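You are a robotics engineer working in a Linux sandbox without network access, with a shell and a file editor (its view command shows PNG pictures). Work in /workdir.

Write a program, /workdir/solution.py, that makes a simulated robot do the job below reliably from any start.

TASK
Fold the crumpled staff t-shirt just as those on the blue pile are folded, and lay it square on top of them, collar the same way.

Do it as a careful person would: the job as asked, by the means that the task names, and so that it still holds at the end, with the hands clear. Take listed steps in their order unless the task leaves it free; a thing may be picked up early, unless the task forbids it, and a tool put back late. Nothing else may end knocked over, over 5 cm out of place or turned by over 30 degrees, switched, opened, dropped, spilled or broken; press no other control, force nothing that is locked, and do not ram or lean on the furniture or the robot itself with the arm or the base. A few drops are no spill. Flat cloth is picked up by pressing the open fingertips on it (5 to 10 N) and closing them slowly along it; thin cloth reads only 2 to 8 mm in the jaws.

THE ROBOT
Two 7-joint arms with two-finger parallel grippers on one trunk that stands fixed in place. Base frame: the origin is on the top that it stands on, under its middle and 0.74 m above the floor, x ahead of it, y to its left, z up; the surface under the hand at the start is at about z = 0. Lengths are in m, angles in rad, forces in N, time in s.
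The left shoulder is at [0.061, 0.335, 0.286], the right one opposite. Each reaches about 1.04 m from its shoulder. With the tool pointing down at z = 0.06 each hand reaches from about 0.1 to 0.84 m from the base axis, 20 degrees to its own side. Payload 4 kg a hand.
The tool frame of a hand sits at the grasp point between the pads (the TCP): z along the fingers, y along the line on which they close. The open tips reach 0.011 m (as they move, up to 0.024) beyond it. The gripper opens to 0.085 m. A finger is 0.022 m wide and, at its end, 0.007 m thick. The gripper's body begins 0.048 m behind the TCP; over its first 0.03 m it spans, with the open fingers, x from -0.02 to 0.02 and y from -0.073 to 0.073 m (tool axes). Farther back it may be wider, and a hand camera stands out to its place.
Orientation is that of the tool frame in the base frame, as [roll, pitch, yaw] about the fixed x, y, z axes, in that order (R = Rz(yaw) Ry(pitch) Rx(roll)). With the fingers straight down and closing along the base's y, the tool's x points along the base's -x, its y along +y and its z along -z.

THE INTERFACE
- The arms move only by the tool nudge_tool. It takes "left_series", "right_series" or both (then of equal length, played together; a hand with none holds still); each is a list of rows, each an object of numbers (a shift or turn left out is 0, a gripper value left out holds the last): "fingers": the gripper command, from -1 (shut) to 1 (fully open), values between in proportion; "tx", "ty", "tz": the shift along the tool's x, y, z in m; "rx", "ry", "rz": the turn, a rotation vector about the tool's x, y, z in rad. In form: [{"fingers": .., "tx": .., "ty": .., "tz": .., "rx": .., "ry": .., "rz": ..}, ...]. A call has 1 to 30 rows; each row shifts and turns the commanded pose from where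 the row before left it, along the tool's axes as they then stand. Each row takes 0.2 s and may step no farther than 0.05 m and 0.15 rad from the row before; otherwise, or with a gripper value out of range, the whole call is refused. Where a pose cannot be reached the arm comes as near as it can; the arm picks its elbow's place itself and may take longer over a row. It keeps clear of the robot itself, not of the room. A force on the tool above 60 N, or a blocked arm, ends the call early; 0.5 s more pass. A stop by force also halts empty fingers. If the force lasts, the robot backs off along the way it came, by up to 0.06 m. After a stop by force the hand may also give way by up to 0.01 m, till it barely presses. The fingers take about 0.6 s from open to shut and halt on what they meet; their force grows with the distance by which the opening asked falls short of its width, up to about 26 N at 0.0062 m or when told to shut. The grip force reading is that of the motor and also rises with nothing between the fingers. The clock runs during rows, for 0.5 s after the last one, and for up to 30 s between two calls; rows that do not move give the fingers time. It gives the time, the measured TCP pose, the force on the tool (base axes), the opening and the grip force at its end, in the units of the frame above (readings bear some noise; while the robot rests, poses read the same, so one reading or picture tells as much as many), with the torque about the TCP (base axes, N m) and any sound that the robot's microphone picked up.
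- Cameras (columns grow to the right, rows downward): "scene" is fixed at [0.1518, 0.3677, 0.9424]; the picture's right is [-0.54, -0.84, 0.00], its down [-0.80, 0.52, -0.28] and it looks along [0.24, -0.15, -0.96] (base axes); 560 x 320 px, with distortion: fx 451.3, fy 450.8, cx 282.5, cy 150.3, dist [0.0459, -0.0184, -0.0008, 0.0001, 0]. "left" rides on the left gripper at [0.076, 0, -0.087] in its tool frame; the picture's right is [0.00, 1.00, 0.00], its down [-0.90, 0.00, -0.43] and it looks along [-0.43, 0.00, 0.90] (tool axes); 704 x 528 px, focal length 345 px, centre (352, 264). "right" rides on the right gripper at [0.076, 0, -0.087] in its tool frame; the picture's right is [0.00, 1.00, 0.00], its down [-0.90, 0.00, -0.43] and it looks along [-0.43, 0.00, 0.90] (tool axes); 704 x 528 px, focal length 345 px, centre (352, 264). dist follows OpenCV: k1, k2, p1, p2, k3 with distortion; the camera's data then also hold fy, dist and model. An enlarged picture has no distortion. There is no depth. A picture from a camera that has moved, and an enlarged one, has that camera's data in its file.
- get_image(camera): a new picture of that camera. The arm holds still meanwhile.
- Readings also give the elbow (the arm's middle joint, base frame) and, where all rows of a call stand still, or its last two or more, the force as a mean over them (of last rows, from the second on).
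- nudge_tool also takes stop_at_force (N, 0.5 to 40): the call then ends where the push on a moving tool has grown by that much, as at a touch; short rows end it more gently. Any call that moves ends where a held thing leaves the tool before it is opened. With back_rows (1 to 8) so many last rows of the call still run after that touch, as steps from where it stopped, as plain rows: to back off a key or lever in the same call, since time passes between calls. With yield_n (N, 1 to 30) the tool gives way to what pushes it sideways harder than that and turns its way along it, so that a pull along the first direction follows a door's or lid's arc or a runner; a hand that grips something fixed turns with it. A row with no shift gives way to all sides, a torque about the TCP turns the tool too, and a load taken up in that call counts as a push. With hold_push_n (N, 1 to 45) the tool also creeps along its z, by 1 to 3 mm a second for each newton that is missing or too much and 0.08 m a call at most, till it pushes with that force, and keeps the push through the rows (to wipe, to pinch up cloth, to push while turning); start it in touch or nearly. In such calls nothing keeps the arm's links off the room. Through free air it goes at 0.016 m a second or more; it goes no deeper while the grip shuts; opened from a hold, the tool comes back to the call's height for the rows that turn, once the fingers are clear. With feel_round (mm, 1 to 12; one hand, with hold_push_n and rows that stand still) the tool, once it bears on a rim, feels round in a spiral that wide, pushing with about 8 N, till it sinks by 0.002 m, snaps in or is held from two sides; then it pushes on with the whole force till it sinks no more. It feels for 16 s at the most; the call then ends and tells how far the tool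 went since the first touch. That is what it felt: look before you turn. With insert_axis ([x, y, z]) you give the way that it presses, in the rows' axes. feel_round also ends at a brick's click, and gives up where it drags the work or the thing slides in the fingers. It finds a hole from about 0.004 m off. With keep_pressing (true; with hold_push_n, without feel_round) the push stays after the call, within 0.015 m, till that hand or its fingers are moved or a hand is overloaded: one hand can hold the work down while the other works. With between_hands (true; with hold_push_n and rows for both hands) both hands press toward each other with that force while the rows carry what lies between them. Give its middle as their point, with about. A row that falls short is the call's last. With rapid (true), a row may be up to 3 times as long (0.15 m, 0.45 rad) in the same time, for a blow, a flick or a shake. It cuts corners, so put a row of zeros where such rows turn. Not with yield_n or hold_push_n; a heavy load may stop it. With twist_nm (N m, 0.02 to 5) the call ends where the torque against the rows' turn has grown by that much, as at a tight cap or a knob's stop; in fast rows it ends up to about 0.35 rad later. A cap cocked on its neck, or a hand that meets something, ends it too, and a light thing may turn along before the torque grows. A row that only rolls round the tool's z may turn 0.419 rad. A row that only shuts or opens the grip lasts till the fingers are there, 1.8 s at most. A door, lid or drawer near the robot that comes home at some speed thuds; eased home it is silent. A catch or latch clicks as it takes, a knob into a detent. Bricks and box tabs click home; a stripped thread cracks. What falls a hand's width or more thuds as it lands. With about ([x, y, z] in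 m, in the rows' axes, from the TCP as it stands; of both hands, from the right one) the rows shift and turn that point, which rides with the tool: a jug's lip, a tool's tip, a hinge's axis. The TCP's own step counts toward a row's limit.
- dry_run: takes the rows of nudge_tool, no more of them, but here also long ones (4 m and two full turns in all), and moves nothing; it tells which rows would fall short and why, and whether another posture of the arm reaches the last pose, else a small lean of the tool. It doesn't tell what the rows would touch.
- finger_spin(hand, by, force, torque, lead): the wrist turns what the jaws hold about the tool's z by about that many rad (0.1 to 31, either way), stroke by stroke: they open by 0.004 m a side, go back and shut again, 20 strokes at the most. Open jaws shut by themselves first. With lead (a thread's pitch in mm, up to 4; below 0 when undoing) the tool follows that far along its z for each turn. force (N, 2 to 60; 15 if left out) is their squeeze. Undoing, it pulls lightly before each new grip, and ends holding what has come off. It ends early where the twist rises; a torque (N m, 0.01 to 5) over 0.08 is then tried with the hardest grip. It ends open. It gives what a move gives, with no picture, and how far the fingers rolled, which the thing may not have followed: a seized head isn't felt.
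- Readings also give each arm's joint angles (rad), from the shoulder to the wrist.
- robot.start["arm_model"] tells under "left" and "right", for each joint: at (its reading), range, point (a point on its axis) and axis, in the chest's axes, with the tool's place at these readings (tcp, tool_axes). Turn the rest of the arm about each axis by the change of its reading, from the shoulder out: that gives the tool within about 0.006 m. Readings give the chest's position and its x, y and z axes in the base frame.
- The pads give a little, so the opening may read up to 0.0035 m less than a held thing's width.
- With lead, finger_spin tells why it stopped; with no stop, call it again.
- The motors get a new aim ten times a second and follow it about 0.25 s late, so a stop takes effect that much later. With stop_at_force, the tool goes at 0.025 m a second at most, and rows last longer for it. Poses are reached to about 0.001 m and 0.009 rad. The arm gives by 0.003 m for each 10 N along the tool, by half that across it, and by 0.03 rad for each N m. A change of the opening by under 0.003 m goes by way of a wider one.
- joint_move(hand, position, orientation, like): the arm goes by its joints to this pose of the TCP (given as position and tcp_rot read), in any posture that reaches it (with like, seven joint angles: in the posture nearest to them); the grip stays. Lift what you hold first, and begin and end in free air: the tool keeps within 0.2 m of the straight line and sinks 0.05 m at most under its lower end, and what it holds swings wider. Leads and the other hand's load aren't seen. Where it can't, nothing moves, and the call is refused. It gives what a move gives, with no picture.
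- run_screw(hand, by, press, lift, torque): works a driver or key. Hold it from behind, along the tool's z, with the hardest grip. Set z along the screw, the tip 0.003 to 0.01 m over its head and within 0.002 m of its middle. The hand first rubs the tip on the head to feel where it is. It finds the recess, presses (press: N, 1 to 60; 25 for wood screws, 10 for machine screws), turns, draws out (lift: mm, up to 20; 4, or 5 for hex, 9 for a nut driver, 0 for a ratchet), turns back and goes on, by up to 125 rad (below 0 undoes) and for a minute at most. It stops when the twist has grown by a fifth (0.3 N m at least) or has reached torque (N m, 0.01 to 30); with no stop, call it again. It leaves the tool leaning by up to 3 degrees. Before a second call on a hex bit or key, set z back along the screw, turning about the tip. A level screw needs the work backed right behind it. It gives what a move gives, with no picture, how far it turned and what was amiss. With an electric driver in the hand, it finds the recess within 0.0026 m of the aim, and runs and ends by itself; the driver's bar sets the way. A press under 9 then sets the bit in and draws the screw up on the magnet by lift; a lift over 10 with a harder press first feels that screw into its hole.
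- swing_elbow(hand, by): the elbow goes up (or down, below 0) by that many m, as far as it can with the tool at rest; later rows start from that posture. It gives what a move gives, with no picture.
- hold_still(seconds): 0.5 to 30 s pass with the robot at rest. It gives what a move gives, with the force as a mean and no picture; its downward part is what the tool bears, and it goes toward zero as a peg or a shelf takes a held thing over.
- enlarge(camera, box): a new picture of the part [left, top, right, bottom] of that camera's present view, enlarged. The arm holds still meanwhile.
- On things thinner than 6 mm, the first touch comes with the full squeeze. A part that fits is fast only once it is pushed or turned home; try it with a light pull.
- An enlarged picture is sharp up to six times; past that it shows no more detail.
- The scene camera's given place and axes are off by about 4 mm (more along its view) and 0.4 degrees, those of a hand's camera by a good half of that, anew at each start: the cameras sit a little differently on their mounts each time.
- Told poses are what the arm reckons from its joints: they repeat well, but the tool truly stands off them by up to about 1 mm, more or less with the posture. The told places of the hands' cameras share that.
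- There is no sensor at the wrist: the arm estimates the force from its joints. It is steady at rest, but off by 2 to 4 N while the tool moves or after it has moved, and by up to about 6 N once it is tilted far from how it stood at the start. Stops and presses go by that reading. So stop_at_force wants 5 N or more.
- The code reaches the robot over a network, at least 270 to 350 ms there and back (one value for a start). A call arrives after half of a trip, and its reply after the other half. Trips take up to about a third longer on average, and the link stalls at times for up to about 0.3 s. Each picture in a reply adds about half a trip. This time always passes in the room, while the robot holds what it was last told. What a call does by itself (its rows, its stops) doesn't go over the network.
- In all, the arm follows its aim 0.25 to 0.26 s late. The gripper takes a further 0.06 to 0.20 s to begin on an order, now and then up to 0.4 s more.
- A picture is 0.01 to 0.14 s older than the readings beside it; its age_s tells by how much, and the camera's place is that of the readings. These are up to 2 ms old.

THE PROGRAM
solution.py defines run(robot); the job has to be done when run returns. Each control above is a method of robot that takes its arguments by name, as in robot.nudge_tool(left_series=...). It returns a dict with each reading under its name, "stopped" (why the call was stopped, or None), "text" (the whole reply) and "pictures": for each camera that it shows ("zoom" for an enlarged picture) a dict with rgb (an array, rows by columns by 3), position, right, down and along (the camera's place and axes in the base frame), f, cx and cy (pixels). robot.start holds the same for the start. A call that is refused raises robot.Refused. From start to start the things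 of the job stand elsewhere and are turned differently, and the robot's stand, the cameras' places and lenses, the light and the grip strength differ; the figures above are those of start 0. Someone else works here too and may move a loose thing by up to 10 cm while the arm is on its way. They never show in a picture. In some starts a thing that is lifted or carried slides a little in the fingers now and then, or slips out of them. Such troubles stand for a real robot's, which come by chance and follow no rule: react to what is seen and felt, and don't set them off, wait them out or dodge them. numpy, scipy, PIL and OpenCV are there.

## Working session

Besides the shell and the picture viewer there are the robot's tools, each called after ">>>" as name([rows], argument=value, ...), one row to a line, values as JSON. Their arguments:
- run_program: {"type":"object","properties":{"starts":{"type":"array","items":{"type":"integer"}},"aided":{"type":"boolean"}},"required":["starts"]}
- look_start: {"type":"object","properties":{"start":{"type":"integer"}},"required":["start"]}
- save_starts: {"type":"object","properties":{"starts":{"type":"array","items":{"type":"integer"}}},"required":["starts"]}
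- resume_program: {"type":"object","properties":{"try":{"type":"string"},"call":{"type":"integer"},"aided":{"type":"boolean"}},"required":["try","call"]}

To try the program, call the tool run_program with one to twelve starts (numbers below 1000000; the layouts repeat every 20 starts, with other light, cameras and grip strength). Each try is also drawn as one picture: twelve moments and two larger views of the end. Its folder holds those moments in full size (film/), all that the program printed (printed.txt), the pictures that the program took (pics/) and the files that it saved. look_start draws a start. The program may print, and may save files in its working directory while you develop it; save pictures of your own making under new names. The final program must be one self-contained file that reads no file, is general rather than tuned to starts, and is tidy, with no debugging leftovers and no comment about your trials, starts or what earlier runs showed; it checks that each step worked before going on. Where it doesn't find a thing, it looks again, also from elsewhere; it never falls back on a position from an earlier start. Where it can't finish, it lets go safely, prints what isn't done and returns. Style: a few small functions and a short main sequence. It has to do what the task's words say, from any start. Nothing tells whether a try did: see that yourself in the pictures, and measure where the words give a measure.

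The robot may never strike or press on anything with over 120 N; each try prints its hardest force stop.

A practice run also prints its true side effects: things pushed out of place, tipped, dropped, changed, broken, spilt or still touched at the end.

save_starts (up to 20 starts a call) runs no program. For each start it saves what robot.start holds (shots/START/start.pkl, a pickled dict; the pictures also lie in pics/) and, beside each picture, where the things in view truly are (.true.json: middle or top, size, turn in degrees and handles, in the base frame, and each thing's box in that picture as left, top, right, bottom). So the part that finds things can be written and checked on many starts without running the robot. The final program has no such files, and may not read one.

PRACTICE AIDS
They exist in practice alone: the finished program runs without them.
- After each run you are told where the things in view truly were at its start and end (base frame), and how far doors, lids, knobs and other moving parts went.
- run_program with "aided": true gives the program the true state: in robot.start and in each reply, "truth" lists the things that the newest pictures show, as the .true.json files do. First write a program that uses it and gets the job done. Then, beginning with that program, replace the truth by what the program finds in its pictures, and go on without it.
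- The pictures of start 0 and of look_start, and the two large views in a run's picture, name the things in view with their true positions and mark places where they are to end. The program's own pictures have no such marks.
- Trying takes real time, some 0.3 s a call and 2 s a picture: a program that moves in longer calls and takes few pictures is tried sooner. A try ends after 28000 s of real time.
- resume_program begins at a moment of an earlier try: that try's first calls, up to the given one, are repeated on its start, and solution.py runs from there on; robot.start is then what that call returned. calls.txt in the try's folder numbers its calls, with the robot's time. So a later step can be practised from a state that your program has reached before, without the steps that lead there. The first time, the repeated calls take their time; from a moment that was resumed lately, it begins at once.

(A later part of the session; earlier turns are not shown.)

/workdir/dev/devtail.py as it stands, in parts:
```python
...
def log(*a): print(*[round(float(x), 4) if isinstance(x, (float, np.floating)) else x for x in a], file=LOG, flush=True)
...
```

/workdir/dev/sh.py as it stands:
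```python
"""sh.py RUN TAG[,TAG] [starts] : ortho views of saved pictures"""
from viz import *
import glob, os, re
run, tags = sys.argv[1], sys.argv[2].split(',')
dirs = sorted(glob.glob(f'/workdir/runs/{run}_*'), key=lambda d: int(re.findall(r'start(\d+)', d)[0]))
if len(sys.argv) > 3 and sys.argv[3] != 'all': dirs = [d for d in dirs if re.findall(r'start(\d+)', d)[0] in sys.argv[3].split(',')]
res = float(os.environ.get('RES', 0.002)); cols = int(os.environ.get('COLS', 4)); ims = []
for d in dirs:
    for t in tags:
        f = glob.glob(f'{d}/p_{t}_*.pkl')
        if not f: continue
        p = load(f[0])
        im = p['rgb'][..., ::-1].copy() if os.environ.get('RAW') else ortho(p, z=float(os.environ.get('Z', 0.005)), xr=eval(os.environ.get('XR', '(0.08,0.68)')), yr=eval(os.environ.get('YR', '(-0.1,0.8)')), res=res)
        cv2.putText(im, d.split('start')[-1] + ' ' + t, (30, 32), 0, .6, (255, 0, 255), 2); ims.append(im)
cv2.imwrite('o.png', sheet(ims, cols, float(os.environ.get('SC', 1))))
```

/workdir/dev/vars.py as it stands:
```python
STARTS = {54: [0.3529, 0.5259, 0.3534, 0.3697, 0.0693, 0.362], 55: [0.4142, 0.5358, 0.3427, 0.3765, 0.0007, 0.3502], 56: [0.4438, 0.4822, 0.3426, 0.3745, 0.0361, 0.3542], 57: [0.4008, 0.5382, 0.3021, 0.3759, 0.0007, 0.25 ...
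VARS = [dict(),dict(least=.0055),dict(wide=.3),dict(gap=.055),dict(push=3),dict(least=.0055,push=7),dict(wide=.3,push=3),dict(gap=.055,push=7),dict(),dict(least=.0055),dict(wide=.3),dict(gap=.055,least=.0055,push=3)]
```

```bash
cd /workdir/dev && cat > t10.py <<'EOF'
import glob,re,sys
for run in sys.argv[1:]:
  for d in sorted(glob.glob(f'/workdir/runs/{run}_start*')):
    L=open(d+'/log.txt').read()
    if '\ns3 ' not in L: continue
    seg=L[L.index('\ns3 '):]; seg=seg[:seg.index('pic v3')] if 'pic v3' in seg else seg
    g=lambda h:[round(float(x)*1e3,1) for x in re.findall(r'\| %s \[[^]]*\] F \[[^]]*\] o ([\d.]+)'%h,seg) if float(x)<0.015]
    T=[round(float(a)-float(b),1) for a,b in re.findall(r'   T (\S+) (\S+)',seg)]
    s4=''
    if '\nstrip' in L:
        s=L[L.index('\nstrip'):]; s=s[:s.index('pic v4')] if 'pic v4' in s else s
        s4=[round(float(x)*1e3,1) for x in re.findall(r'\| l \[[^]]*\] F \[[^]]*\] o ([\d.]+)',s) if float(x)<0.015][:4]
    print(d.split('/')[-1],seg.split('\n')[1][3:62],'L',g('l')[:2],'R',g('r')[:2],'T',T,'S4',s4)
EOF
python3 t10.py 018 020 022; XR='(0.26,0.64)' YR='(-0.06,0.2)' RES=0.001 COLS=6 Z=0.01 python3 sh.py 022 v3; cp o.png o1.png; XR='(0.26,0.64)' YR='(-0.06,0.2)' RES=0.001 COLS=6 Z=0.01 python3 sh.py 020 v3; python3 -c "
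import cv2,numpy as np; a=np.vstack([cv2.imread('o1.png'),cv2.imread('o.png')]); cv2.imwrite('o.png',np.clip(a*1.5,0,255).astype(np.uint8))"
```

```text
018_start33 [0.3862 0.0867] [0.3268 0.1326] 82.1071 [0.3832 0.5002] L [3.8, 2.9] R [5.1, 4.8] T [2.6, 5.2, 2.2, 1.1] S4 [3.8, 2.6, 2.6, 2.6]
018_start34 [0.3511 0.0432] [0.3032 0.1021] 75.116 [0.3751 0.4922] L [3.6, 3.2] R [5.2, 4.8] T [4.9, 5.2, 5.4, 7.1] S4 [6.8, 3.2, 3.2, 3.2]
018_start35 [0.3574 0.0521] [0.3178 0.1187] 70.54 [0.3747 0.4983] L [5.1, 4.5] R [5.6, 5.1] T [-0.3, -2.1, -1.3, 1.9] S4 [4.8, 4.5, 4.5, 4.5]
018_start36 [0.3895 0.0626] [0.3477 0.1276] 71.6129 [0.4451 0.4353] L [3.7, 3.3] R [5.2, 4.4] T [0.9, 2.8, 3.0, 7.1] S4 [7.0, 5.2, 5.2, 4.8]
018_start37 [0.3767 0.0643] [0.3247 0.1196] 77.294 [0.3886 0.5036] L [4.1, 3.6] R [6.4, 4.8] T [4.2, 6.5] S4 [4.3, 3.6, 3.6, 3.6]
018_start38 [0.3752 0.0881] [0.3178 0.1378] 80.3803 [0.3996 0.4778] L [3.6, 3.6] R [6.7, 6.0] T [6.7] S4 [1.9, 1.9, 1.9, 1.9]
018_start39 [0.3799 0.0457] [0.3263 0.0987] 78.4418 [0.368  0.4923] L [3.6, 3.6] R [3.2, 3.2] T [2.1, 2.5, 3.7, 5.5] S4 [2.0, 2.0, 2.0, 2.0]
018_start41 [0.3588 0.0385] [0.311  0.0989] 74.6522 [0.3908 0.4857] L [5.6, 3.6] R [3.6, 3.6] T [1.6, 1.4, 3.2, 5.2] S4 [2.0, 2.0, 2.0, 2.0]
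018_start47 [0.3761 0.0521] [0.3241 0.1082] 77.0196 [0.3847 0.5041] L [4.8, 4.4] R [4.4, 4.4] T [2.1, 3.5, 4.7, 6.3] S4 [4.8, 4.4, 4.4, 4.4]
018_start48 [0.3801 0.069 ] [0.33   0.1255] 76.4542 [0.3812 0.4972] L [4.1, 3.5] R [4.3, 4.1] T [3.4, 5.9] S4 [4.3, 4.1, 4.1, 4.1]
018_start50 [0.3573 0.0318] [0.3073 0.0896] 76.0061 [0.379  0.4922] L [4.4, 4.0] R [4.0, 4.0] T [0.6, 1.5, 5.2, 5.0] S4 [2.1, 0.8, 0.8, 0.8]
018_start52 [0.3866 0.0825] [0.3303 0.1334] 79.7362 [0.3875 0.4826] L [6.1, 2.1] R [6.8, 6.1] T [5.9] S4 [6.5, 2.9, 2.9, 2.5]
020_start33 [0.3928 0.0571] [0.341  0.1126] 77.21 [0.4026 0.4995] L [5.1, 4.8] R [4.8, 3.2] T [-2.4, -3.0, 0.8, 1.0] S4 [4.5, 2.6, 2.6, 2.6]
020_start37 [0.3864 0.0581] [0.3442 0.1234] 71.6817 [0.4248 0.5085] L [7.6, 4.1] R [6.0, 5.2] T [2.2, 3.4, 4.5, 7.3] S4 [8.0, 7.6, 7.1, 7.1]
020_start38 [0.3902 0.0333] [0.3439 0.095 ] 73.8381 [0.4114 0.485 ] L [5.3, 5.3] R [4.8, 4.3] T [2.2, 2.9, 2.6, 5.2] S4 [7.9, 6.7, 6.7, 6.5]
020_start42 [0.3851 0.0555] [0.3407 0.1178] 73.1667 [0.4281 0.4748] L [4.1, 4.1] R [3.2, 3.2] T [-0.3, -0.3, 0.6, 2.0] S4 [6.4, 6.4, 6.4, 6.0]
020_start43 [0.3786 0.0385] [0.3316 0.099 ] 74.4222 [0.4032 0.4787] L [4.2, 3.4] R [4.9, 4.6] T [2.1, 4.0, 5.5, 8.7] S4 [7.6, 7.2, 7.2, 6.8]
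020_start44 [0.3896 0.0634] [0.3346 0.1146] 79.3919 [0.4193 0.5035] L [6.8, 4.0] R [6.0, 5.2] T [1.9, 1.2, 2.7] S4 
020_start45 [0.3659 0.0478] [0.3274 0.115 ] 70.0292 [0.4279 0.4786] L [4.8, 4.0] R [6.0, 5.6] T [2.1, 3.4, 4.8, 5.8] S4 [7.6, 6.8, 6.8, 6.0]
020_start46 [0.3898 0.0546] [0.3367 0.1079] 78.2525 [0.3953 0.5044] L [4.1, 3.6] R [4.1, 4.1] T [-0.9, 0.0, 4.2, 3.8] S4 [6.0, 3.6, 3.6, 3.6]
020_start48 [0.3772 0.0536] [0.331  0.1156] 73.7064 [0.41  0.479] L [5.1, 4.9] R [5.1, 4.9] T [3.8, 4.4, 5.3, 6.4] S4 [6.7, 5.9, 5.9, 4.9]
020_start49 [0.388  0.0616] [0.3361 0.117 ] 77.2549 [0.4072 0.5008] L [4.4, 4.1] R [4.4, 4.4] T [5.7] S4 [3.0, 2.2, 2.2, 2.2]
020_start51 [0.3821 0.1062] [0.3178 0.1417] 86.8151 [0.4245 0.5039] L [6.3, 6.3] R [6.3, 5.0] T [] S4 [5.3, 3.3, 3.3, 3.3]
020_start53 [0.3916 0.056 ] [0.3431 0.1163] 74.8459 [0.4235 0.4969] L [4.2, 3.4] R [4.9, 4.6] T [1.7, 4.6, 3.8, 8.0] S4 [4.9, 3.0, 3.0, 3.0]
022_start54 [0.3615 0.1058] [0.3019 0.1483] 83.4781 [0.4251 0.4837] L [6.4, 0.0] R [7.3, 4.4] T [] S4 
022_start55 [0.383  0.0557] [0.3397 0.1178] 72.9134 [0.4093 0.4906] L [4.3, 4.3] R [6.5, 5.2] T [1.2, 2.4, 5.0] S4 [7.6, 7.2, 7.2, 6.8]
022_start56 [0.3787 0.0466] [0.3355 0.1088] 72.8781 [0.3998 0.4974] L [4.5, 3.9] R [5.3, 3.1] T [4.6, 6.2] S4 [8.1, 7.3, 7.3, 6.7]
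022_start57 [0.3896 0.0581] [0.3383 0.1117] 77.7511 [0.3866 0.4893] L [4.2, 3.4] R [4.2, 4.2] T [4.1, 6.4] S4 [4.6, 4.6, 4.6, 4.6]
022_start58 [0.3723 0.0454] [0.3231 0.1005] 76.7387 [0.4123 0.4716] L [4.9, 4.3] R [4.3, 4.0] T [0.4, 1.1, 2.1] S4 [4.9, 4.9, 4.9, 4.9]
022_start59 [0.3964 0.055 ] [0.3497 0.1132] 75.0771 [0.4008 0.4793] L [4.4, 4.0] R [3.6, 3.2] T [5.2] S4 [5.1, 6.5, 6.1, 6.1]
022_start61 [0.3948 0.0529] [0.348  0.1111] 75.0732 [0.4176 0.4825] L [4.5, 4.0] R [4.8, 4.5] T [2.4, 5.4] S4 [5.1, 3.2, 3.2, 3.2]
022_start62 [0.376  0.0543] [0.3326 0.116 ] 73.0817 [0.4244 0.4713] L [4.9, 4.3] R [5.6, 3.6] T [4.9, 6.8] S4 [5.2, 3.2, 3.2, 2.9]
022_start64 [0.3811 0.0544] [0.3383 0.1164] 72.7939 [0.4179 0.4728] L [6.4, 5.1] R [4.8, 4.5] T [2.5, 1.0, 4.1] S4 [7.7, 7.7, 7.0, 6.7]
022_start65 [0.4033 0.0426] [0.3521 0.096 ] 77.81 [0.3894 0.4879] L [6.5, 3.7] R [6.5, 3.7] T [3.3, 4.9, 5.8] S4 [8.4, 7.7, 7.7, 7.7]
022_start66 [0.3912 0.0521] [0.3458 0.1112] 74.4125 [0.421  0.4879] L [5.2, 2.8] R [5.6, 3.2] T [3.0, 1.3, 4.2] S4 [4.4, 6.0, 2.8, 2.8]
```

View /workdir/dev/o.png

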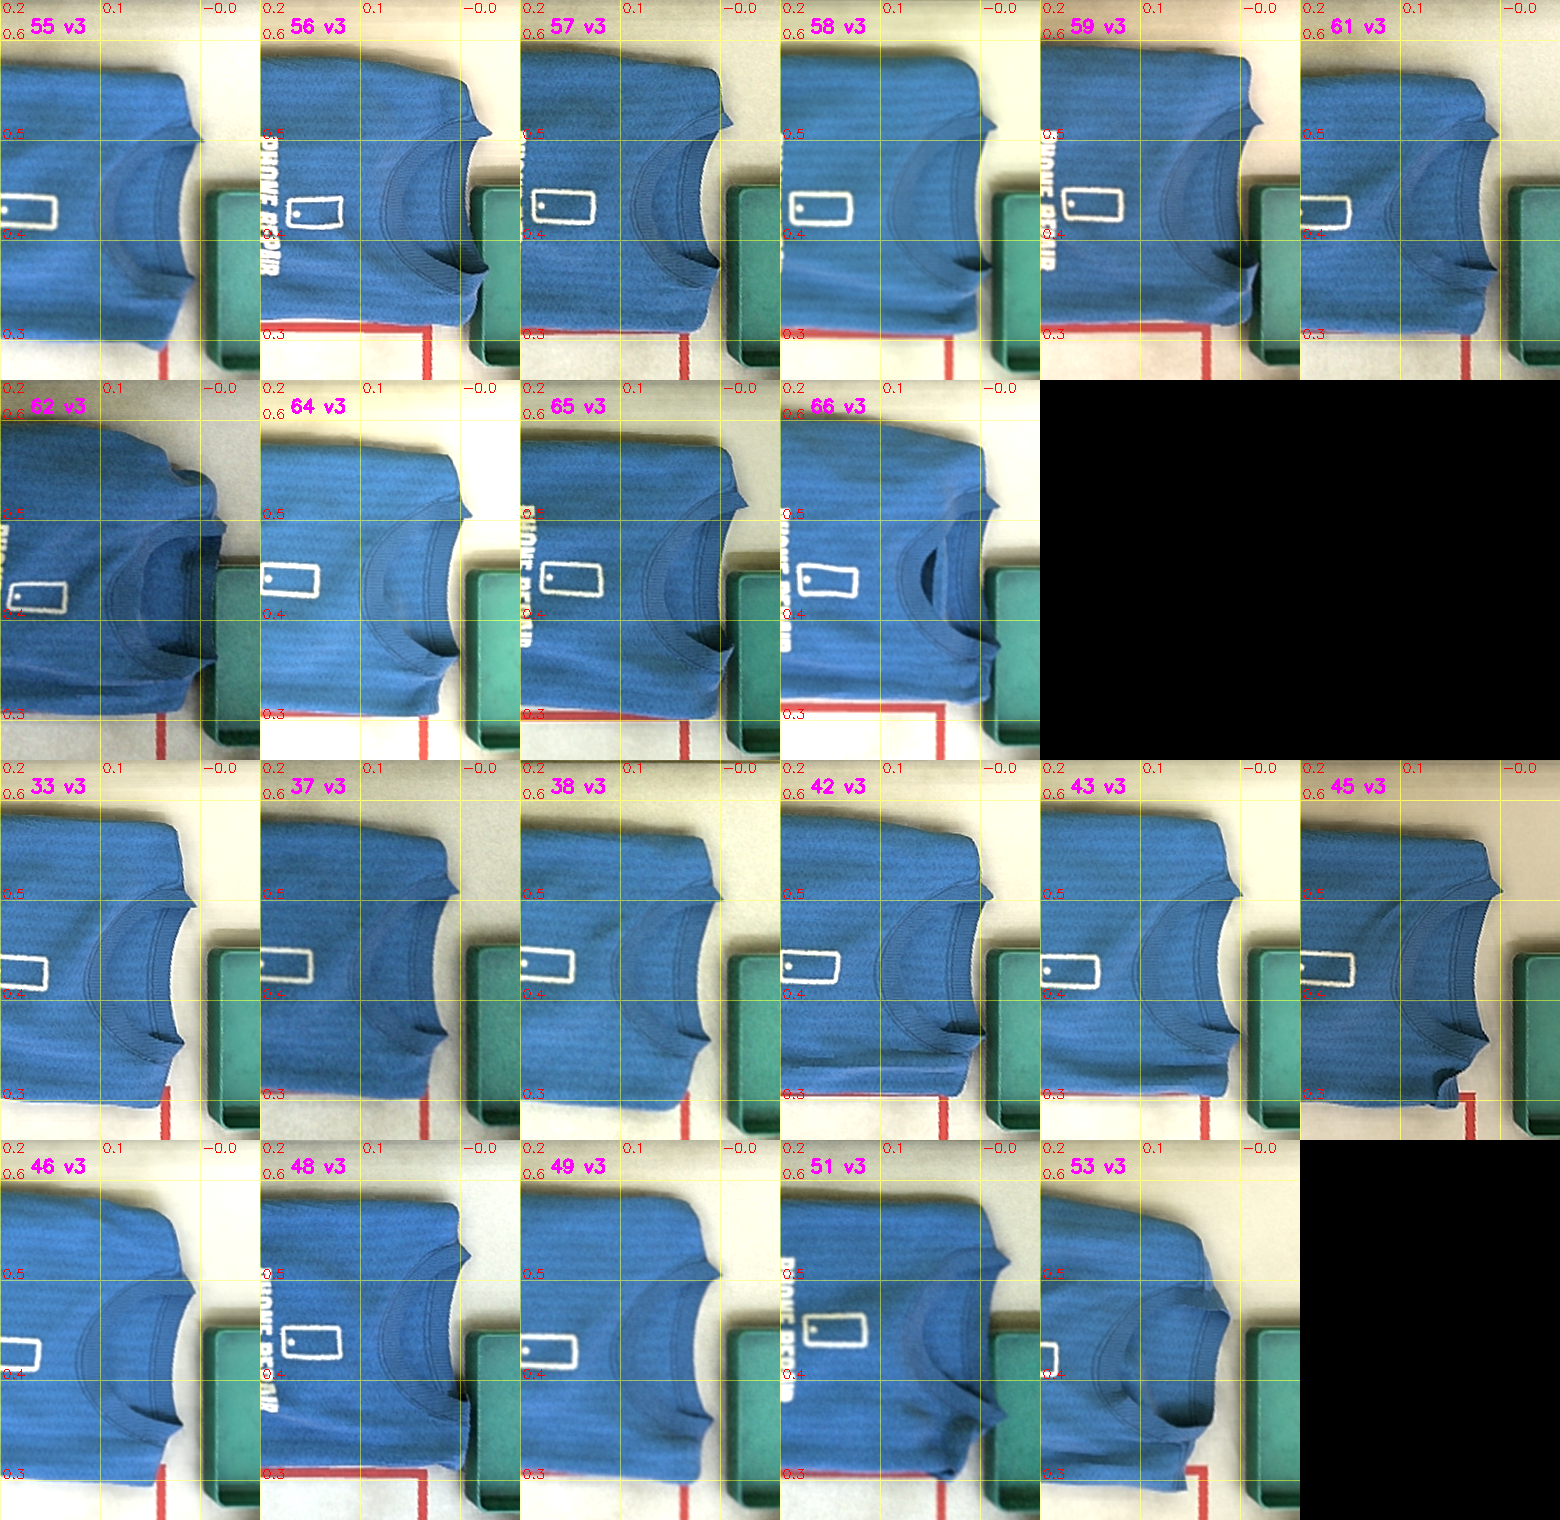

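```bash
cd /workdir/dev && cat > t11.py <<'EOF'
import glob,re,sys
for run in sys.argv[1:]:
  for d in sorted(glob.glob(f'/workdir/runs/{run}_start*')):
    L=open(d+'/log.txt').read()
    if '\ns3 ' not in L: continue
    seg=L[L.index('\ns3 '):]; seg=seg[:seg.index('pic v3')] if 'pic v3' in seg else seg
    rows=[l for l in seg.split('\n') if '[fold_sides/<module>]' in l]
    F=lambda l,h:eval(re.findall(r'\| %s \[[^]]*\] F (\[[^]]*\])'%h,l)[0])[1]
    T=re.findall(r'   T (\S+) (\S+)',seg)
    print(d.split('/')[-1],'R',F(rows[0],'r'),[float(a) for a,b in T],'later',[F(r,'r') for r in rows[1:]],'   L',F(rows[0],'l'),[float(b) for a,b in T],[F(r,'l') for r in rows[1:]])
EOF
python3 t11.py 018 020 022
```

```text
018_start33 R -0.7 [-0.3, -0.2, 0.8, 0.2] later [0.0, 2.3, -3.0]    L -0.5 [-2.9, -5.4, -1.4, -0.9] [-1.2, -2.7, 1.5]
018_start34 R 4.4 [4.9, 5.1, 5.5, 6.4] later [3.8, 4.9, 2.3]    L 0.6 [0.0, -0.1, 0.1, -0.7] [-3.5, -3.2, 1.9]
018_start35 R -1.2 [-1.0, -0.7, -0.7, 1.4] later [2.4, 0.9, -0.6]    L 0.8 [-0.7, 1.4, 0.6, -0.5] [-0.7, -2.4, 1.3]
018_start36 R 0.0 [0.2, 1.2, 2.2, 3.1] later [1.2, 0.6, -0.3]    L 1.7 [-0.7, -1.6, -0.8, -4.0] [-1.4, -0.1, 1.3]
018_start37 R 0.5 [1.4, 2.5] later [2.9, 3.1, 0.6]    L -2.2 [-2.8, -4.0] [-4.2, -5.6, 0.8]
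018_start38 R 0.7 [2.4] later [4.8, 6.2, -0.7]    L -3.2 [-4.3] [-4.5, -5.5, 1.1]
018_start39 R 1.5 [1.6, 1.7, 1.9, 2.9] later [3.1, 3.4, 0.7]    L -0.2 [-0.5, -0.8, -1.8, -2.6] [-2.7, -3.2, 2.6]
018_start41 R 0.1 [0.4, 0.7, 1.2, 2.3] later [2.5, 2.4, 0.1]    L -1.1 [-1.2, -0.7, -2.0, -2.9] [-3.1, -3.8, 0.3]
018_start47 R 1.7 [1.9, 2.2, 2.0, 3.1] later [4.0, 4.9, 1.1]    L -0.4 [-0.2, -1.3, -2.7, -3.2] [-3.4, -3.8, -1.2]
018_start48 R 3.0 [3.3, 4.3] later [3.4, 7.5, 0.8]    L -0.2 [-0.1, -1.6] [-3.3, -4.6, 0.7]
018_start50 R -3.3 [-2.9, -1.6, -0.5, 0.4] later [0.7, 2.5, 1.2]    L -5.7 [-3.5, -3.1, -5.7, -4.6] [-4.9, -5.9, -5.1]
018_start52 R -0.7 [2.0] later [1.6, 4.6, -2.0]    L -2.6 [-3.9] [-2.9, -3.3, 0.3]
020_start33 R -2.0 [-2.2, -2.9, -1.4, -0.3] later [0.3, 3.3, -0.2]    L -1.9 [0.2, 0.1, -2.2, -1.3] [-1.7, -2.9, 0.8]
020_start37 R 0.0 [0.2, 0.7, 1.3, 2.5] later [3.3, 3.8, -0.7]    L -1.6 [-2.0, -2.7, -3.2, -4.8] [-3.7, -4.1, 0.6]
020_start38 R 0.5 [0.6, 1.2, 1.5, 2.3] later [2.4, 2.8, 0.2]    L -2.2 [-1.6, -1.7, -1.1, -2.9] [-3.1, -3.9, -1.3]
020_start42 R -1.0 [-0.5, -0.3, 0.2, 0.7] later [0.3, 0.9, -2.1]    L 1.6 [-0.2, 0.0, -0.4, -1.3] [0.1, -1.7, 1.4]
020_start43 R 0.8 [1.3, 2.1, 3.0, 4.7] later [4.6, 6.6, 2.1]    L 1.3 [-0.8, -1.9, -2.5, -4.0] [-4.1, -4.6, 0.9]
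020_start44 R -0.2 [0.5, 0.6, 1.4] later []    L 0.8 [-1.4, -0.6, -1.3] []
020_start45 R -0.9 [-1.3, -0.7, 0.2, 1.2] later [3.2, 2.6, 1.6]    L -1.7 [-3.4, -4.1, -4.6, -4.6] [-5.2, -4.7, -1.9]
020_start46 R 0.1 [-1.2, -1.0, 1.6, 0.5] later [2.3, 2.8, -1.4]    L -0.1 [-0.3, -1.0, -2.6, -3.3] [-3.5, -4.1, 0.1]
020_start48 R 2.0 [1.9, 2.6, 4.1, 4.3] later [4.9, 4.6, 0.2]    L -1.8 [-1.9, -1.8, -1.2, -2.1] [-2.6, -3.5, 0.6]
020_start49 R 1.7 [2.4] later [4.3, 2.5, 0.0]    L -2.6 [-3.3] [-3.5, -3.3, 0.0]
020_start51 R 4.6 [] later [3.0, 3.1, -1.4]    L -2.5 [] [-3.0, -5.2, 0.7]
020_start53 R 2.2 [3.0, 3.5, 4.3, 5.4] later [6.5, 5.7, -0.4]    L 0.7 [1.3, -1.1, 0.5, -2.6] [-2.5, -1.3, 1.8]
022_start54 R 1.1 [] later []    L -0.3 [] []
022_start55 R -0.4 [-0.7, 0.1, 2.0] later [1.6, 3.3, -1.5]    L -0.7 [-1.9, -2.3, -3.0] [-4.1, -4.1, 0.2]
022_start56 R 2.2 [1.3, 2.1] later [1.8, 3.6, 0.8]    L -1.4 [-3.3, -4.1] [-4.0, -4.1, -0.9]
022_start57 R 0.7 [1.3, 2.5] later [2.4, 2.7, -0.1]    L -0.6 [-2.8, -3.9] [-1.6, -2.5, -0.1]
022_start58 R 0.0 [0.0, 0.2, 0.8] later [1.0, 3.3, -0.4]    L -0.6 [-0.4, -0.9, -1.3] [-3.1, -0.7, 0.1]
022_start59 R 1.5 [2.7] later [1.9, 4.4, -1.5]    L -0.6 [-2.5] [-3.5, -4.9, 0.6]
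022_start61 R 1.7 [1.8, 2.6] later [2.7, 4.0, -0.3]    L -0.5 [-0.6, -2.8] [-1.5, -2.7, 1.1]
022_start62 R 1.2 [1.1, 1.9] later [3.1, 3.5, -0.3]    L -2.5 [-3.8, -4.9] [-4.5, -4.7, -0.5]
022_start64 R 0.4 [0.8, 1.4, 1.9] later [2.1, 1.0, -1.2]    L 1.0 [-1.7, 0.4, -2.2] [0.4, -1.4, 0.7]
022_start65 R 3.2 [3.2, 3.4, 3.6] later [3.0, 2.9, 1.1]    L 0.6 [-0.1, -1.5, -2.2] [0.1, -1.5, 1.4]
022_start66 R -0.1 [0.5, 0.4, 1.3] later [1.6, 2.4, -0.9]    L 0.2 [-2.5, -0.9, -2.9] [1.1, -2.3, -0.3]
```

```bash
cd /workdir/dev && ls; cat mk.sh; wc -l final.py; cat final.py | sed -n 1,330p
```

```text
all_left.png
all_right.png
all_scene.png
common.py
devtail.py
e1.py
e2.py
e3.py
e4.py
e5.py
final.py
kin.py
ld.py
lib.py
m.py
mk.sh
mkvars.py
mock.py
mock2.py
o.png
o1.png
o2.png
old
rep.sh
rt.py
s12.py
s345.py
sh.py
t.py
t10.py
t11.py
t2.py
t4.py
t5.py
t6.py
t7.py
t8.py
t9.py
tp.py
tv.py
vars.py
vis.py
viz.py
x1.py
cd /workdir/dev; cat final.py devtail.py vars.py > ../solution.py
666 final.py
"""Fold the crumpled staff t-shirt like those on the blue pile and lay it square on top of them.

The shirt is pulled round by a shoulder, turned face up, hung from one side and laid down so that
both sides fold under, folded across, drawn onto the pile and pulled square. Lengths are in m;
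angles are in degrees, and a heading is an angle about the base's z, counted from its x.
"""
from collections import namedtuple

import cv2
import numpy as np
from scipy import ndimage
from scipy.spatial.transform import Rotation

BOTH = ('left', 'right')
SHOULDER = {'left': np.array([0.061, 0.335, 0.286]), 'right': np.array([0.061, -0.335, 0.286])}
HAND_CAMERA = np.array([0.076, 0, -0.087])
WALLS = np.array([0.645, 0.945])
CELL = 0.002                # step of outlines and of maps of the table
NECK_WIDTH = 0.152          # between the tips of the collar
SIDE_LENGTH = 0.6           # at least, between the grips on shoulder and hem
STRIP_X, STRIP_Y = 0.32, 0.02   # where the near shoulder of the folded strip is laid
GRIP_MARGIN = 0.025
K = dict(bias=0.016, bow=0.045, zd=0.062, a=42, s=0.008, short=0.018, gap=0.031, ur=0.04, dr2=0.018, wl=-0.02, wr=-0.007, seam=0.064, hem=0.095, ul=0.125, dl=0.005, least=0.004, wide=0, push=5, lag=0.015)

Pile = namedtuple('Pile', 'origin heading length width top logo pattern')
Top = namedtuple('Top', 'fold corner aside overhang ridge')


class Setback(Exception):
    """A step did not work out."""


# Geometry

def way(heading):
    return np.array([np.cos(np.radians(heading)), np.sin(np.radians(heading))])


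def heading_of(v):
    return float(np.degrees(np.arctan2(v[1], v[0])))


def turned(heading):
    return np.column_stack([way(heading), way(heading + 90)])


def nearest_turn(heading, to, period=180):
    return (heading - to + period / 2) % period - period / 2 + to


def at_height(point, z):
    return np.array([point[0], point[1], z], float)


def distance(a, b):
    return np.linalg.norm(np.subtract(a, b), axis=-1)


def cross(a, b):
    return a[..., 0] * b[..., 1] - a[..., 1] * b[..., 0]


def on_pile(pile, u, v):
    """The point u from the pile's folded edge toward its collar and v to the left of its middle."""
    return pile.origin + np.stack([u, v], -1) @ turned(pile.heading).T


def tool(camera, tilt=0.0, toward=None):
    """Fingers down with the camera toward a heading, the tips then tilted toward it or another."""
    axis = at_height(way((camera if toward is None else toward) - 90), 0)
    down = Rotation.from_euler('xz', [180, camera], degrees=True)
    return (Rotation.from_rotvec(np.radians(tilt) * axis) * down).as_matrix()


def upright(hand, point, camera, least=0):
    """The least tilted tool that reaches a point of the table with its camera clear of the walls."""
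    tcp = at_height(point, 0.03)
    for tilt in range(least, 55, 2):
        pose = tool(camera, tilt)
        clear = ((tcp + pose @ HAND_CAMERA)[:2] < WALLS - 0.036).all()
        if clear and distance(tcp - 0.31 * pose[:, 2], SHOULDER[hand]) < 0.715:
            return pose
    raise Setback('the place to take hold of is out of reach')


def touch_height(pose):
    """Height of the TCP over a surface that the fingertips touch."""
    return 0.003 - 0.0235 * pose[2, 2] + 0.011 * abs(pose[2, 0])


PARK = ((0.46, -0.08, 0.3), tool(35))
TABLE_VIEWS = [((0.48, 0.32, 0.46), tool(0, 3)), ((0.48, 0.44, 0.44), tool(0, 3)), ((0.44, 0.24, 0.4), tool(0, 12))]


# Pictures

def project(picture, points, z):
    d = np.concatenate([points, np.full(points.shape[:-1] + (1,), z)], -1) - picture['position']
    flat = np.stack([d @ picture['right'], d @ picture['down']], -1) / np.maximum(d @ picture['along'], 1e-6)[..., None]
    return (flat * picture['f'] + [picture['cx'] - 0.5, picture['cy'] - 0.5]).astype(np.float32)


def to_table(picture, pixels, z):
    flat = (pixels + 0.5 - [picture['cx'], picture['cy']]) / picture['f']
    rays = picture['along'] + flat[:, :1] * picture['right'] + flat[:, 1:] * picture['down']
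    return (picture['position'] + rays * (z - picture['position'][2]) / np.minimum(rays[:, 2:], -1e-6))[:, :2]


def grid(origin, heading, us, vs):
    return origin + np.stack(np.meshgrid(us, vs, indexing='ij'), -1) @ turned(heading).T


def square(centre, heading, half):
    ticks = np.arange(-round(half / CELL), round(half / CELL) + 1) * CELL
    return grid(centre, heading, ticks, ticks)


def sample(picture, image, points, z):
    """The values that an image of the picture's size has at points of the plane z."""
    return cv2.remap(image.astype(np.float32), project(picture, points, z), None, cv2.INTER_LINEAR)


def colours(picture):
    """Red, green and blue, each relative to the pale table."""
    rgb = cv2.GaussianBlur(picture['rgb'].astype(np.float32), (0, 0), 0.8) + 1
    top, low = rgb.max(2), rgb.min(2)
    pale = (top - low < 0.3 * top) & (top > np.median(top)) & (top < 250)
    white = np.median(rgb[pale], axis=0) if pale.sum() > 500 else top.max()
    return np.moveaxis(rgb / white, 2, 0)


def blue_mask(picture):
    r, g, b = colours(picture)
    blue = ((b - r) / (r + g + b + 0.05) > 0.14) & (b - g > 0.25 * (b - r))
    return cv2.morphologyEx(blue.astype(np.uint8), cv2.MORPH_OPEN, np.ones((2, 2), np.uint8))


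def contours(mask):
    found = cv2.findContours(mask, cv2.RETR_EXTERNAL, cv2.CHAIN_APPROX_NONE)[0]
    return [c for c in found if cv2.contourArea(c) > 1500]


def cloth_mask(picture):
    """The blue cloth together with what is printed on it."""
    blue = blue_mask(picture)
    return cv2.drawContours(np.zeros_like(blue), contours(blue), -1, 1, -1)


def ink_image(picture):
    """How much print each pixel shows, from 0 to 1."""
    r, _, b = colours(picture)
    cloth = cv2.erode(cloth_mask(picture), np.ones((7, 7), np.uint8)) > 0
    if not cloth.any():
        return np.zeros_like(r)
    plain = np.median((r / b)[cloth])
    return np.clip((r / b - plain - 0.12) / (0.75 - plain), 0, 1) * (cloth & (r > 1.3 * np.median(r[cloth])))


def ink_map(picture, points, z):
    return cv2.GaussianBlur(sample(picture, ink_image(picture), points, z), (0, 0), 2.0)


def find_logo(picture, z, pattern, centre, half):
    """Place and heading of the chest print near a point, and how well it matches, from 0 to 1."""
    points = square(centre, 0, half)
    ink, size = ink_map(picture, points, z), len(pattern)

    def match(heading):
        turn = cv2.getRotationMatrix2D((size // 2, size // 2), float(heading), 1)
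        score = cv2.matchTemplate(ink, cv2.warpAffine(pattern, turn, pattern.shape), cv2.TM_CCORR)
        return score.max(), heading, np.unravel_index(score.argmax(), score.shape)

    rough = max(match(heading) for heading in range(-180, 180, 6))[1]
    score, heading, (i, j) = max(match(rough + d) for d in np.arange(-4, 4.1, 0.5))
    norm = np.linalg.norm(ink[i:i + size, j:j + size]) * np.linalg.norm(pattern) + 1e-6
    return points[i + size // 2, j + size // 2], heading, score / norm


# Outlines

def area(outline):
    return cross(outline, np.roll(outline, -1, 0)).sum() / 2


def outlines(picture, z, without=None):
    """Evenly spaced, anticlockwise outlines of the blue things on the plane z, leaving out a pile."""
    mask = blue_mask(picture)
    if without:
        box = on_pile(without, np.array([-0.03, -0.03, 1, 1]) * without.length, np.array([-1, 1, 1, -1]) * 0.53 * without.width)
        pixels = np.vstack([project(picture, box, height) for height in (0, without.top)])
        cv2.fillConvexPoly(mask, cv2.convexHull(pixels.clip(-5000, 5000).astype(np.int32)), 0)
    found = []
    for contour in contours(mask):
        line = to_table(picture, ndimage.gaussian_filter1d(contour[:, 0].astype(float), 1.0, axis=0, mode='wrap'), z)
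        if np.abs(line).max() < 2:
            line = np.vstack([line, line[:1]])[::1 if area(line) > 0 else -1]
            run = np.r_[0, np.cumsum(distance(line[1:], line[:-1]))]
            found.append(np.column_stack([np.interp(np.arange(0, run[-1], CELL), run, axis) for axis in line.T]))
    return found


def shirt_outline(picture, pile, z=0.008):
    found = outlines(picture, z, pile)
    if not found or max(map(area, found)) < 0.04:
        raise Setback('the shirt is not in view')
    return max(found, key=area)


def turning(outline, span=7):
    back, ahead = outline - np.roll(outline, span, 0), np.roll(outline, -span, 0) - outline
    return np.degrees(np.arctan2(cross(back, ahead), (back * ahead).sum(1)))


def corners(outline, least=35):
    turn = turning(outline)
    return np.flatnonzero((turn > least) & (turn == ndimage.maximum_filter1d(turn, 15, mode='wrap')))


def inward(outline, k, span=8):
    return way(heading_of(outline[(k + span) % len(outline)] - outline[k - span]) + 90)


def walk(outline, k, sense, reach, sharp=90):
    """The index that lies `reach` from k along an outline, or a sharp corner before that."""
    turn, n = turning(outline, 6), len(outline)
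    for step in range(1, n):
        m = (k + sense * step) % n
        if distance(outline[m], outline[k]) >= reach or (step > 12 and turn[m] > max(sharp, turn[(m + sense) % n])):
            break
    return m


def neck_misfit(outline, i, j):
    """How unlike a neckline the outline is between two corners."""
    arc = outline[np.arange(i, i + (j - i) % len(outline) + 1) % len(outline)]
    chord = distance(arc[0], arc[-1])
    if not (0.11 < chord < 0.19 and len(arc) < 110):
        return np.inf
    along = (arc[-1] - arc[0]) / chord
    t, depth = (arc - arc[0]) @ along / chord, cross(along, arc - arc[0])
    bow = np.clip(4 * t * (1 - t), 0, None) ** 0.8
    sag = bow @ depth / (bow @ bow)
    blunt = np.clip(70 - turning(outline)[[i, j]], 0, None) / 20
    return ((chord - NECK_WIDTH) / 0.015) ** 2 + ((sag - 0.023) / 0.008) ** 2 + np.mean((depth - sag * bow) ** 2) / 0.002 ** 2 + blunt @ blunt


def find_neck(picture, pile):
    """The shirt's outline and the indices of the two tips of its collar."""
    outline = shirt_outline(picture, pile)
    tips = corners(outline)
    misfit, i, j = min(((neck_misfit(outline, i, j), i, j) for i in tips for j in tips), default=(np.inf, 0, 0))
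    log('neck', misfit, outline[i], outline[j])
    if misfit > 15:
        raise Setback('the collar is not in view')
    return outline, i, j


# Motion

class Arms:
    """Moves the hands through poses given in the base frame."""

    def __init__(self, robot):
        self.robot, self.place, self.pose = robot, {}, {}
        self.note(robot.start, BOTH)

    def note(self, reply, hands):
        self.reply = reply
        for hand in hands:
            self.place[hand] = np.array(reply[hand + '_position'], float)
            self.pose[hand] = Rotation.from_euler('xyz', reply[hand + '_tcp_rot']).as_matrix()

    def holds(self, hand, thick=0.0):
        return max(thick, 0.0007) < self.reply[hand + '_opening'] < 0.015

    def check_hold(self, hands):
        for hand in hands:
            if not self.holds(hand):
                raise Setback(f'the {hand} hand holds no cloth')

    def rows(self, hand, steps):
        place, pose, rows = self.place[hand], self.pose[hand], []
        for to, turn, *fingers in steps:
            values = [*pose.T @ (to - place), *Rotation.from_matrix(pose.T @ turn).as_rotvec(), *fingers]
            rows.append(dict(zip(('tx', 'ty', 'tz', 'rx', 'ry', 'rz', 'fingers'), map(float, values))))
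            place, pose = to, turn
        return rows

    def play(self, steps, **options):
        n = len(next(iter(steps.values())))
        for part in np.array_split(range(n), -(-n // 18)):
            series = {hand + '_series': self.rows(hand, [steps[hand][i] for i in part]) for hand in steps}
            self.note(self.robot.nudge_tool(**series, **options), steps)
            if self.reply['stopped']:
                raise Setback(self.reply['stopped'])

    def move(self, stride=0.045, push=None, **routes):
        """Takes each hand, in step with the other, through its (place, pose[, fingers]) waypoints."""
        steps = {hand: [(self.place[hand], self.pose[hand])] for hand in routes}
        for goals in zip(*routes.values()):
            legs = [(np.subtract(goal[0], steps[hand][-1][0]), Rotation.from_matrix(goal[1] @ steps[hand][-1][1].T).as_rotvec())
                    for hand, goal in zip(routes, goals)]
            n = int(np.ceil(max(max(1, np.linalg.norm(shift) / stride, np.linalg.norm(turn) / 0.14) for shift, turn in legs)))
            for hand, goal, (shift, turn) in zip(routes, goals, legs):
                place, pose = steps[hand][-1][:2]
                steps[hand] += [(place + shift * k / n, Rotation.from_rotvec(turn * k / n).as_matrix() @ pose, *goal[2:]) for k in range(1, n + 1)]
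        self.play({hand: steps[hand][1:] for hand in routes}, **({'hold_push_n': push} if push else {}))

    def carry(self, pairs, stride=0.045):
        """Moves both hands, with the cloth in them, through pairs of waypoints."""
        left, right = zip(*pairs)
        self.move(stride, left=left, right=right)
        self.check_hold(BOTH)

    def off(self, hand, shift, *fingers):
        """The waypoint that lies `shift` from where a hand is now."""
        return (self.place[hand] + shift, self.pose[hand], *fingers)

    def repose(self, hand, place, pose):
        """Goes to a pose by the joints, ending with the elbow up and the wrist untwisted."""
        wrist = place - 0.31 * pose[:, 2] - SHOULDER[hand]
        like = [float(np.arctan2(wrist[1], wrist[0])) * (-1 if hand == 'left' else 1), 0.3, 0, 1.6, 0, 1.2, 0]
        orientation = Rotation.from_matrix(pose).as_euler('xyz').tolist()
        self.note(self.robot.joint_move(hand=hand, position=list(place), orientation=orientation, like=like), [hand])

    def picture(self, hand='left'):
        return self.robot.get_image(camera=hand)['pictures'][hand]


def look(arms, views, find, *args):
```

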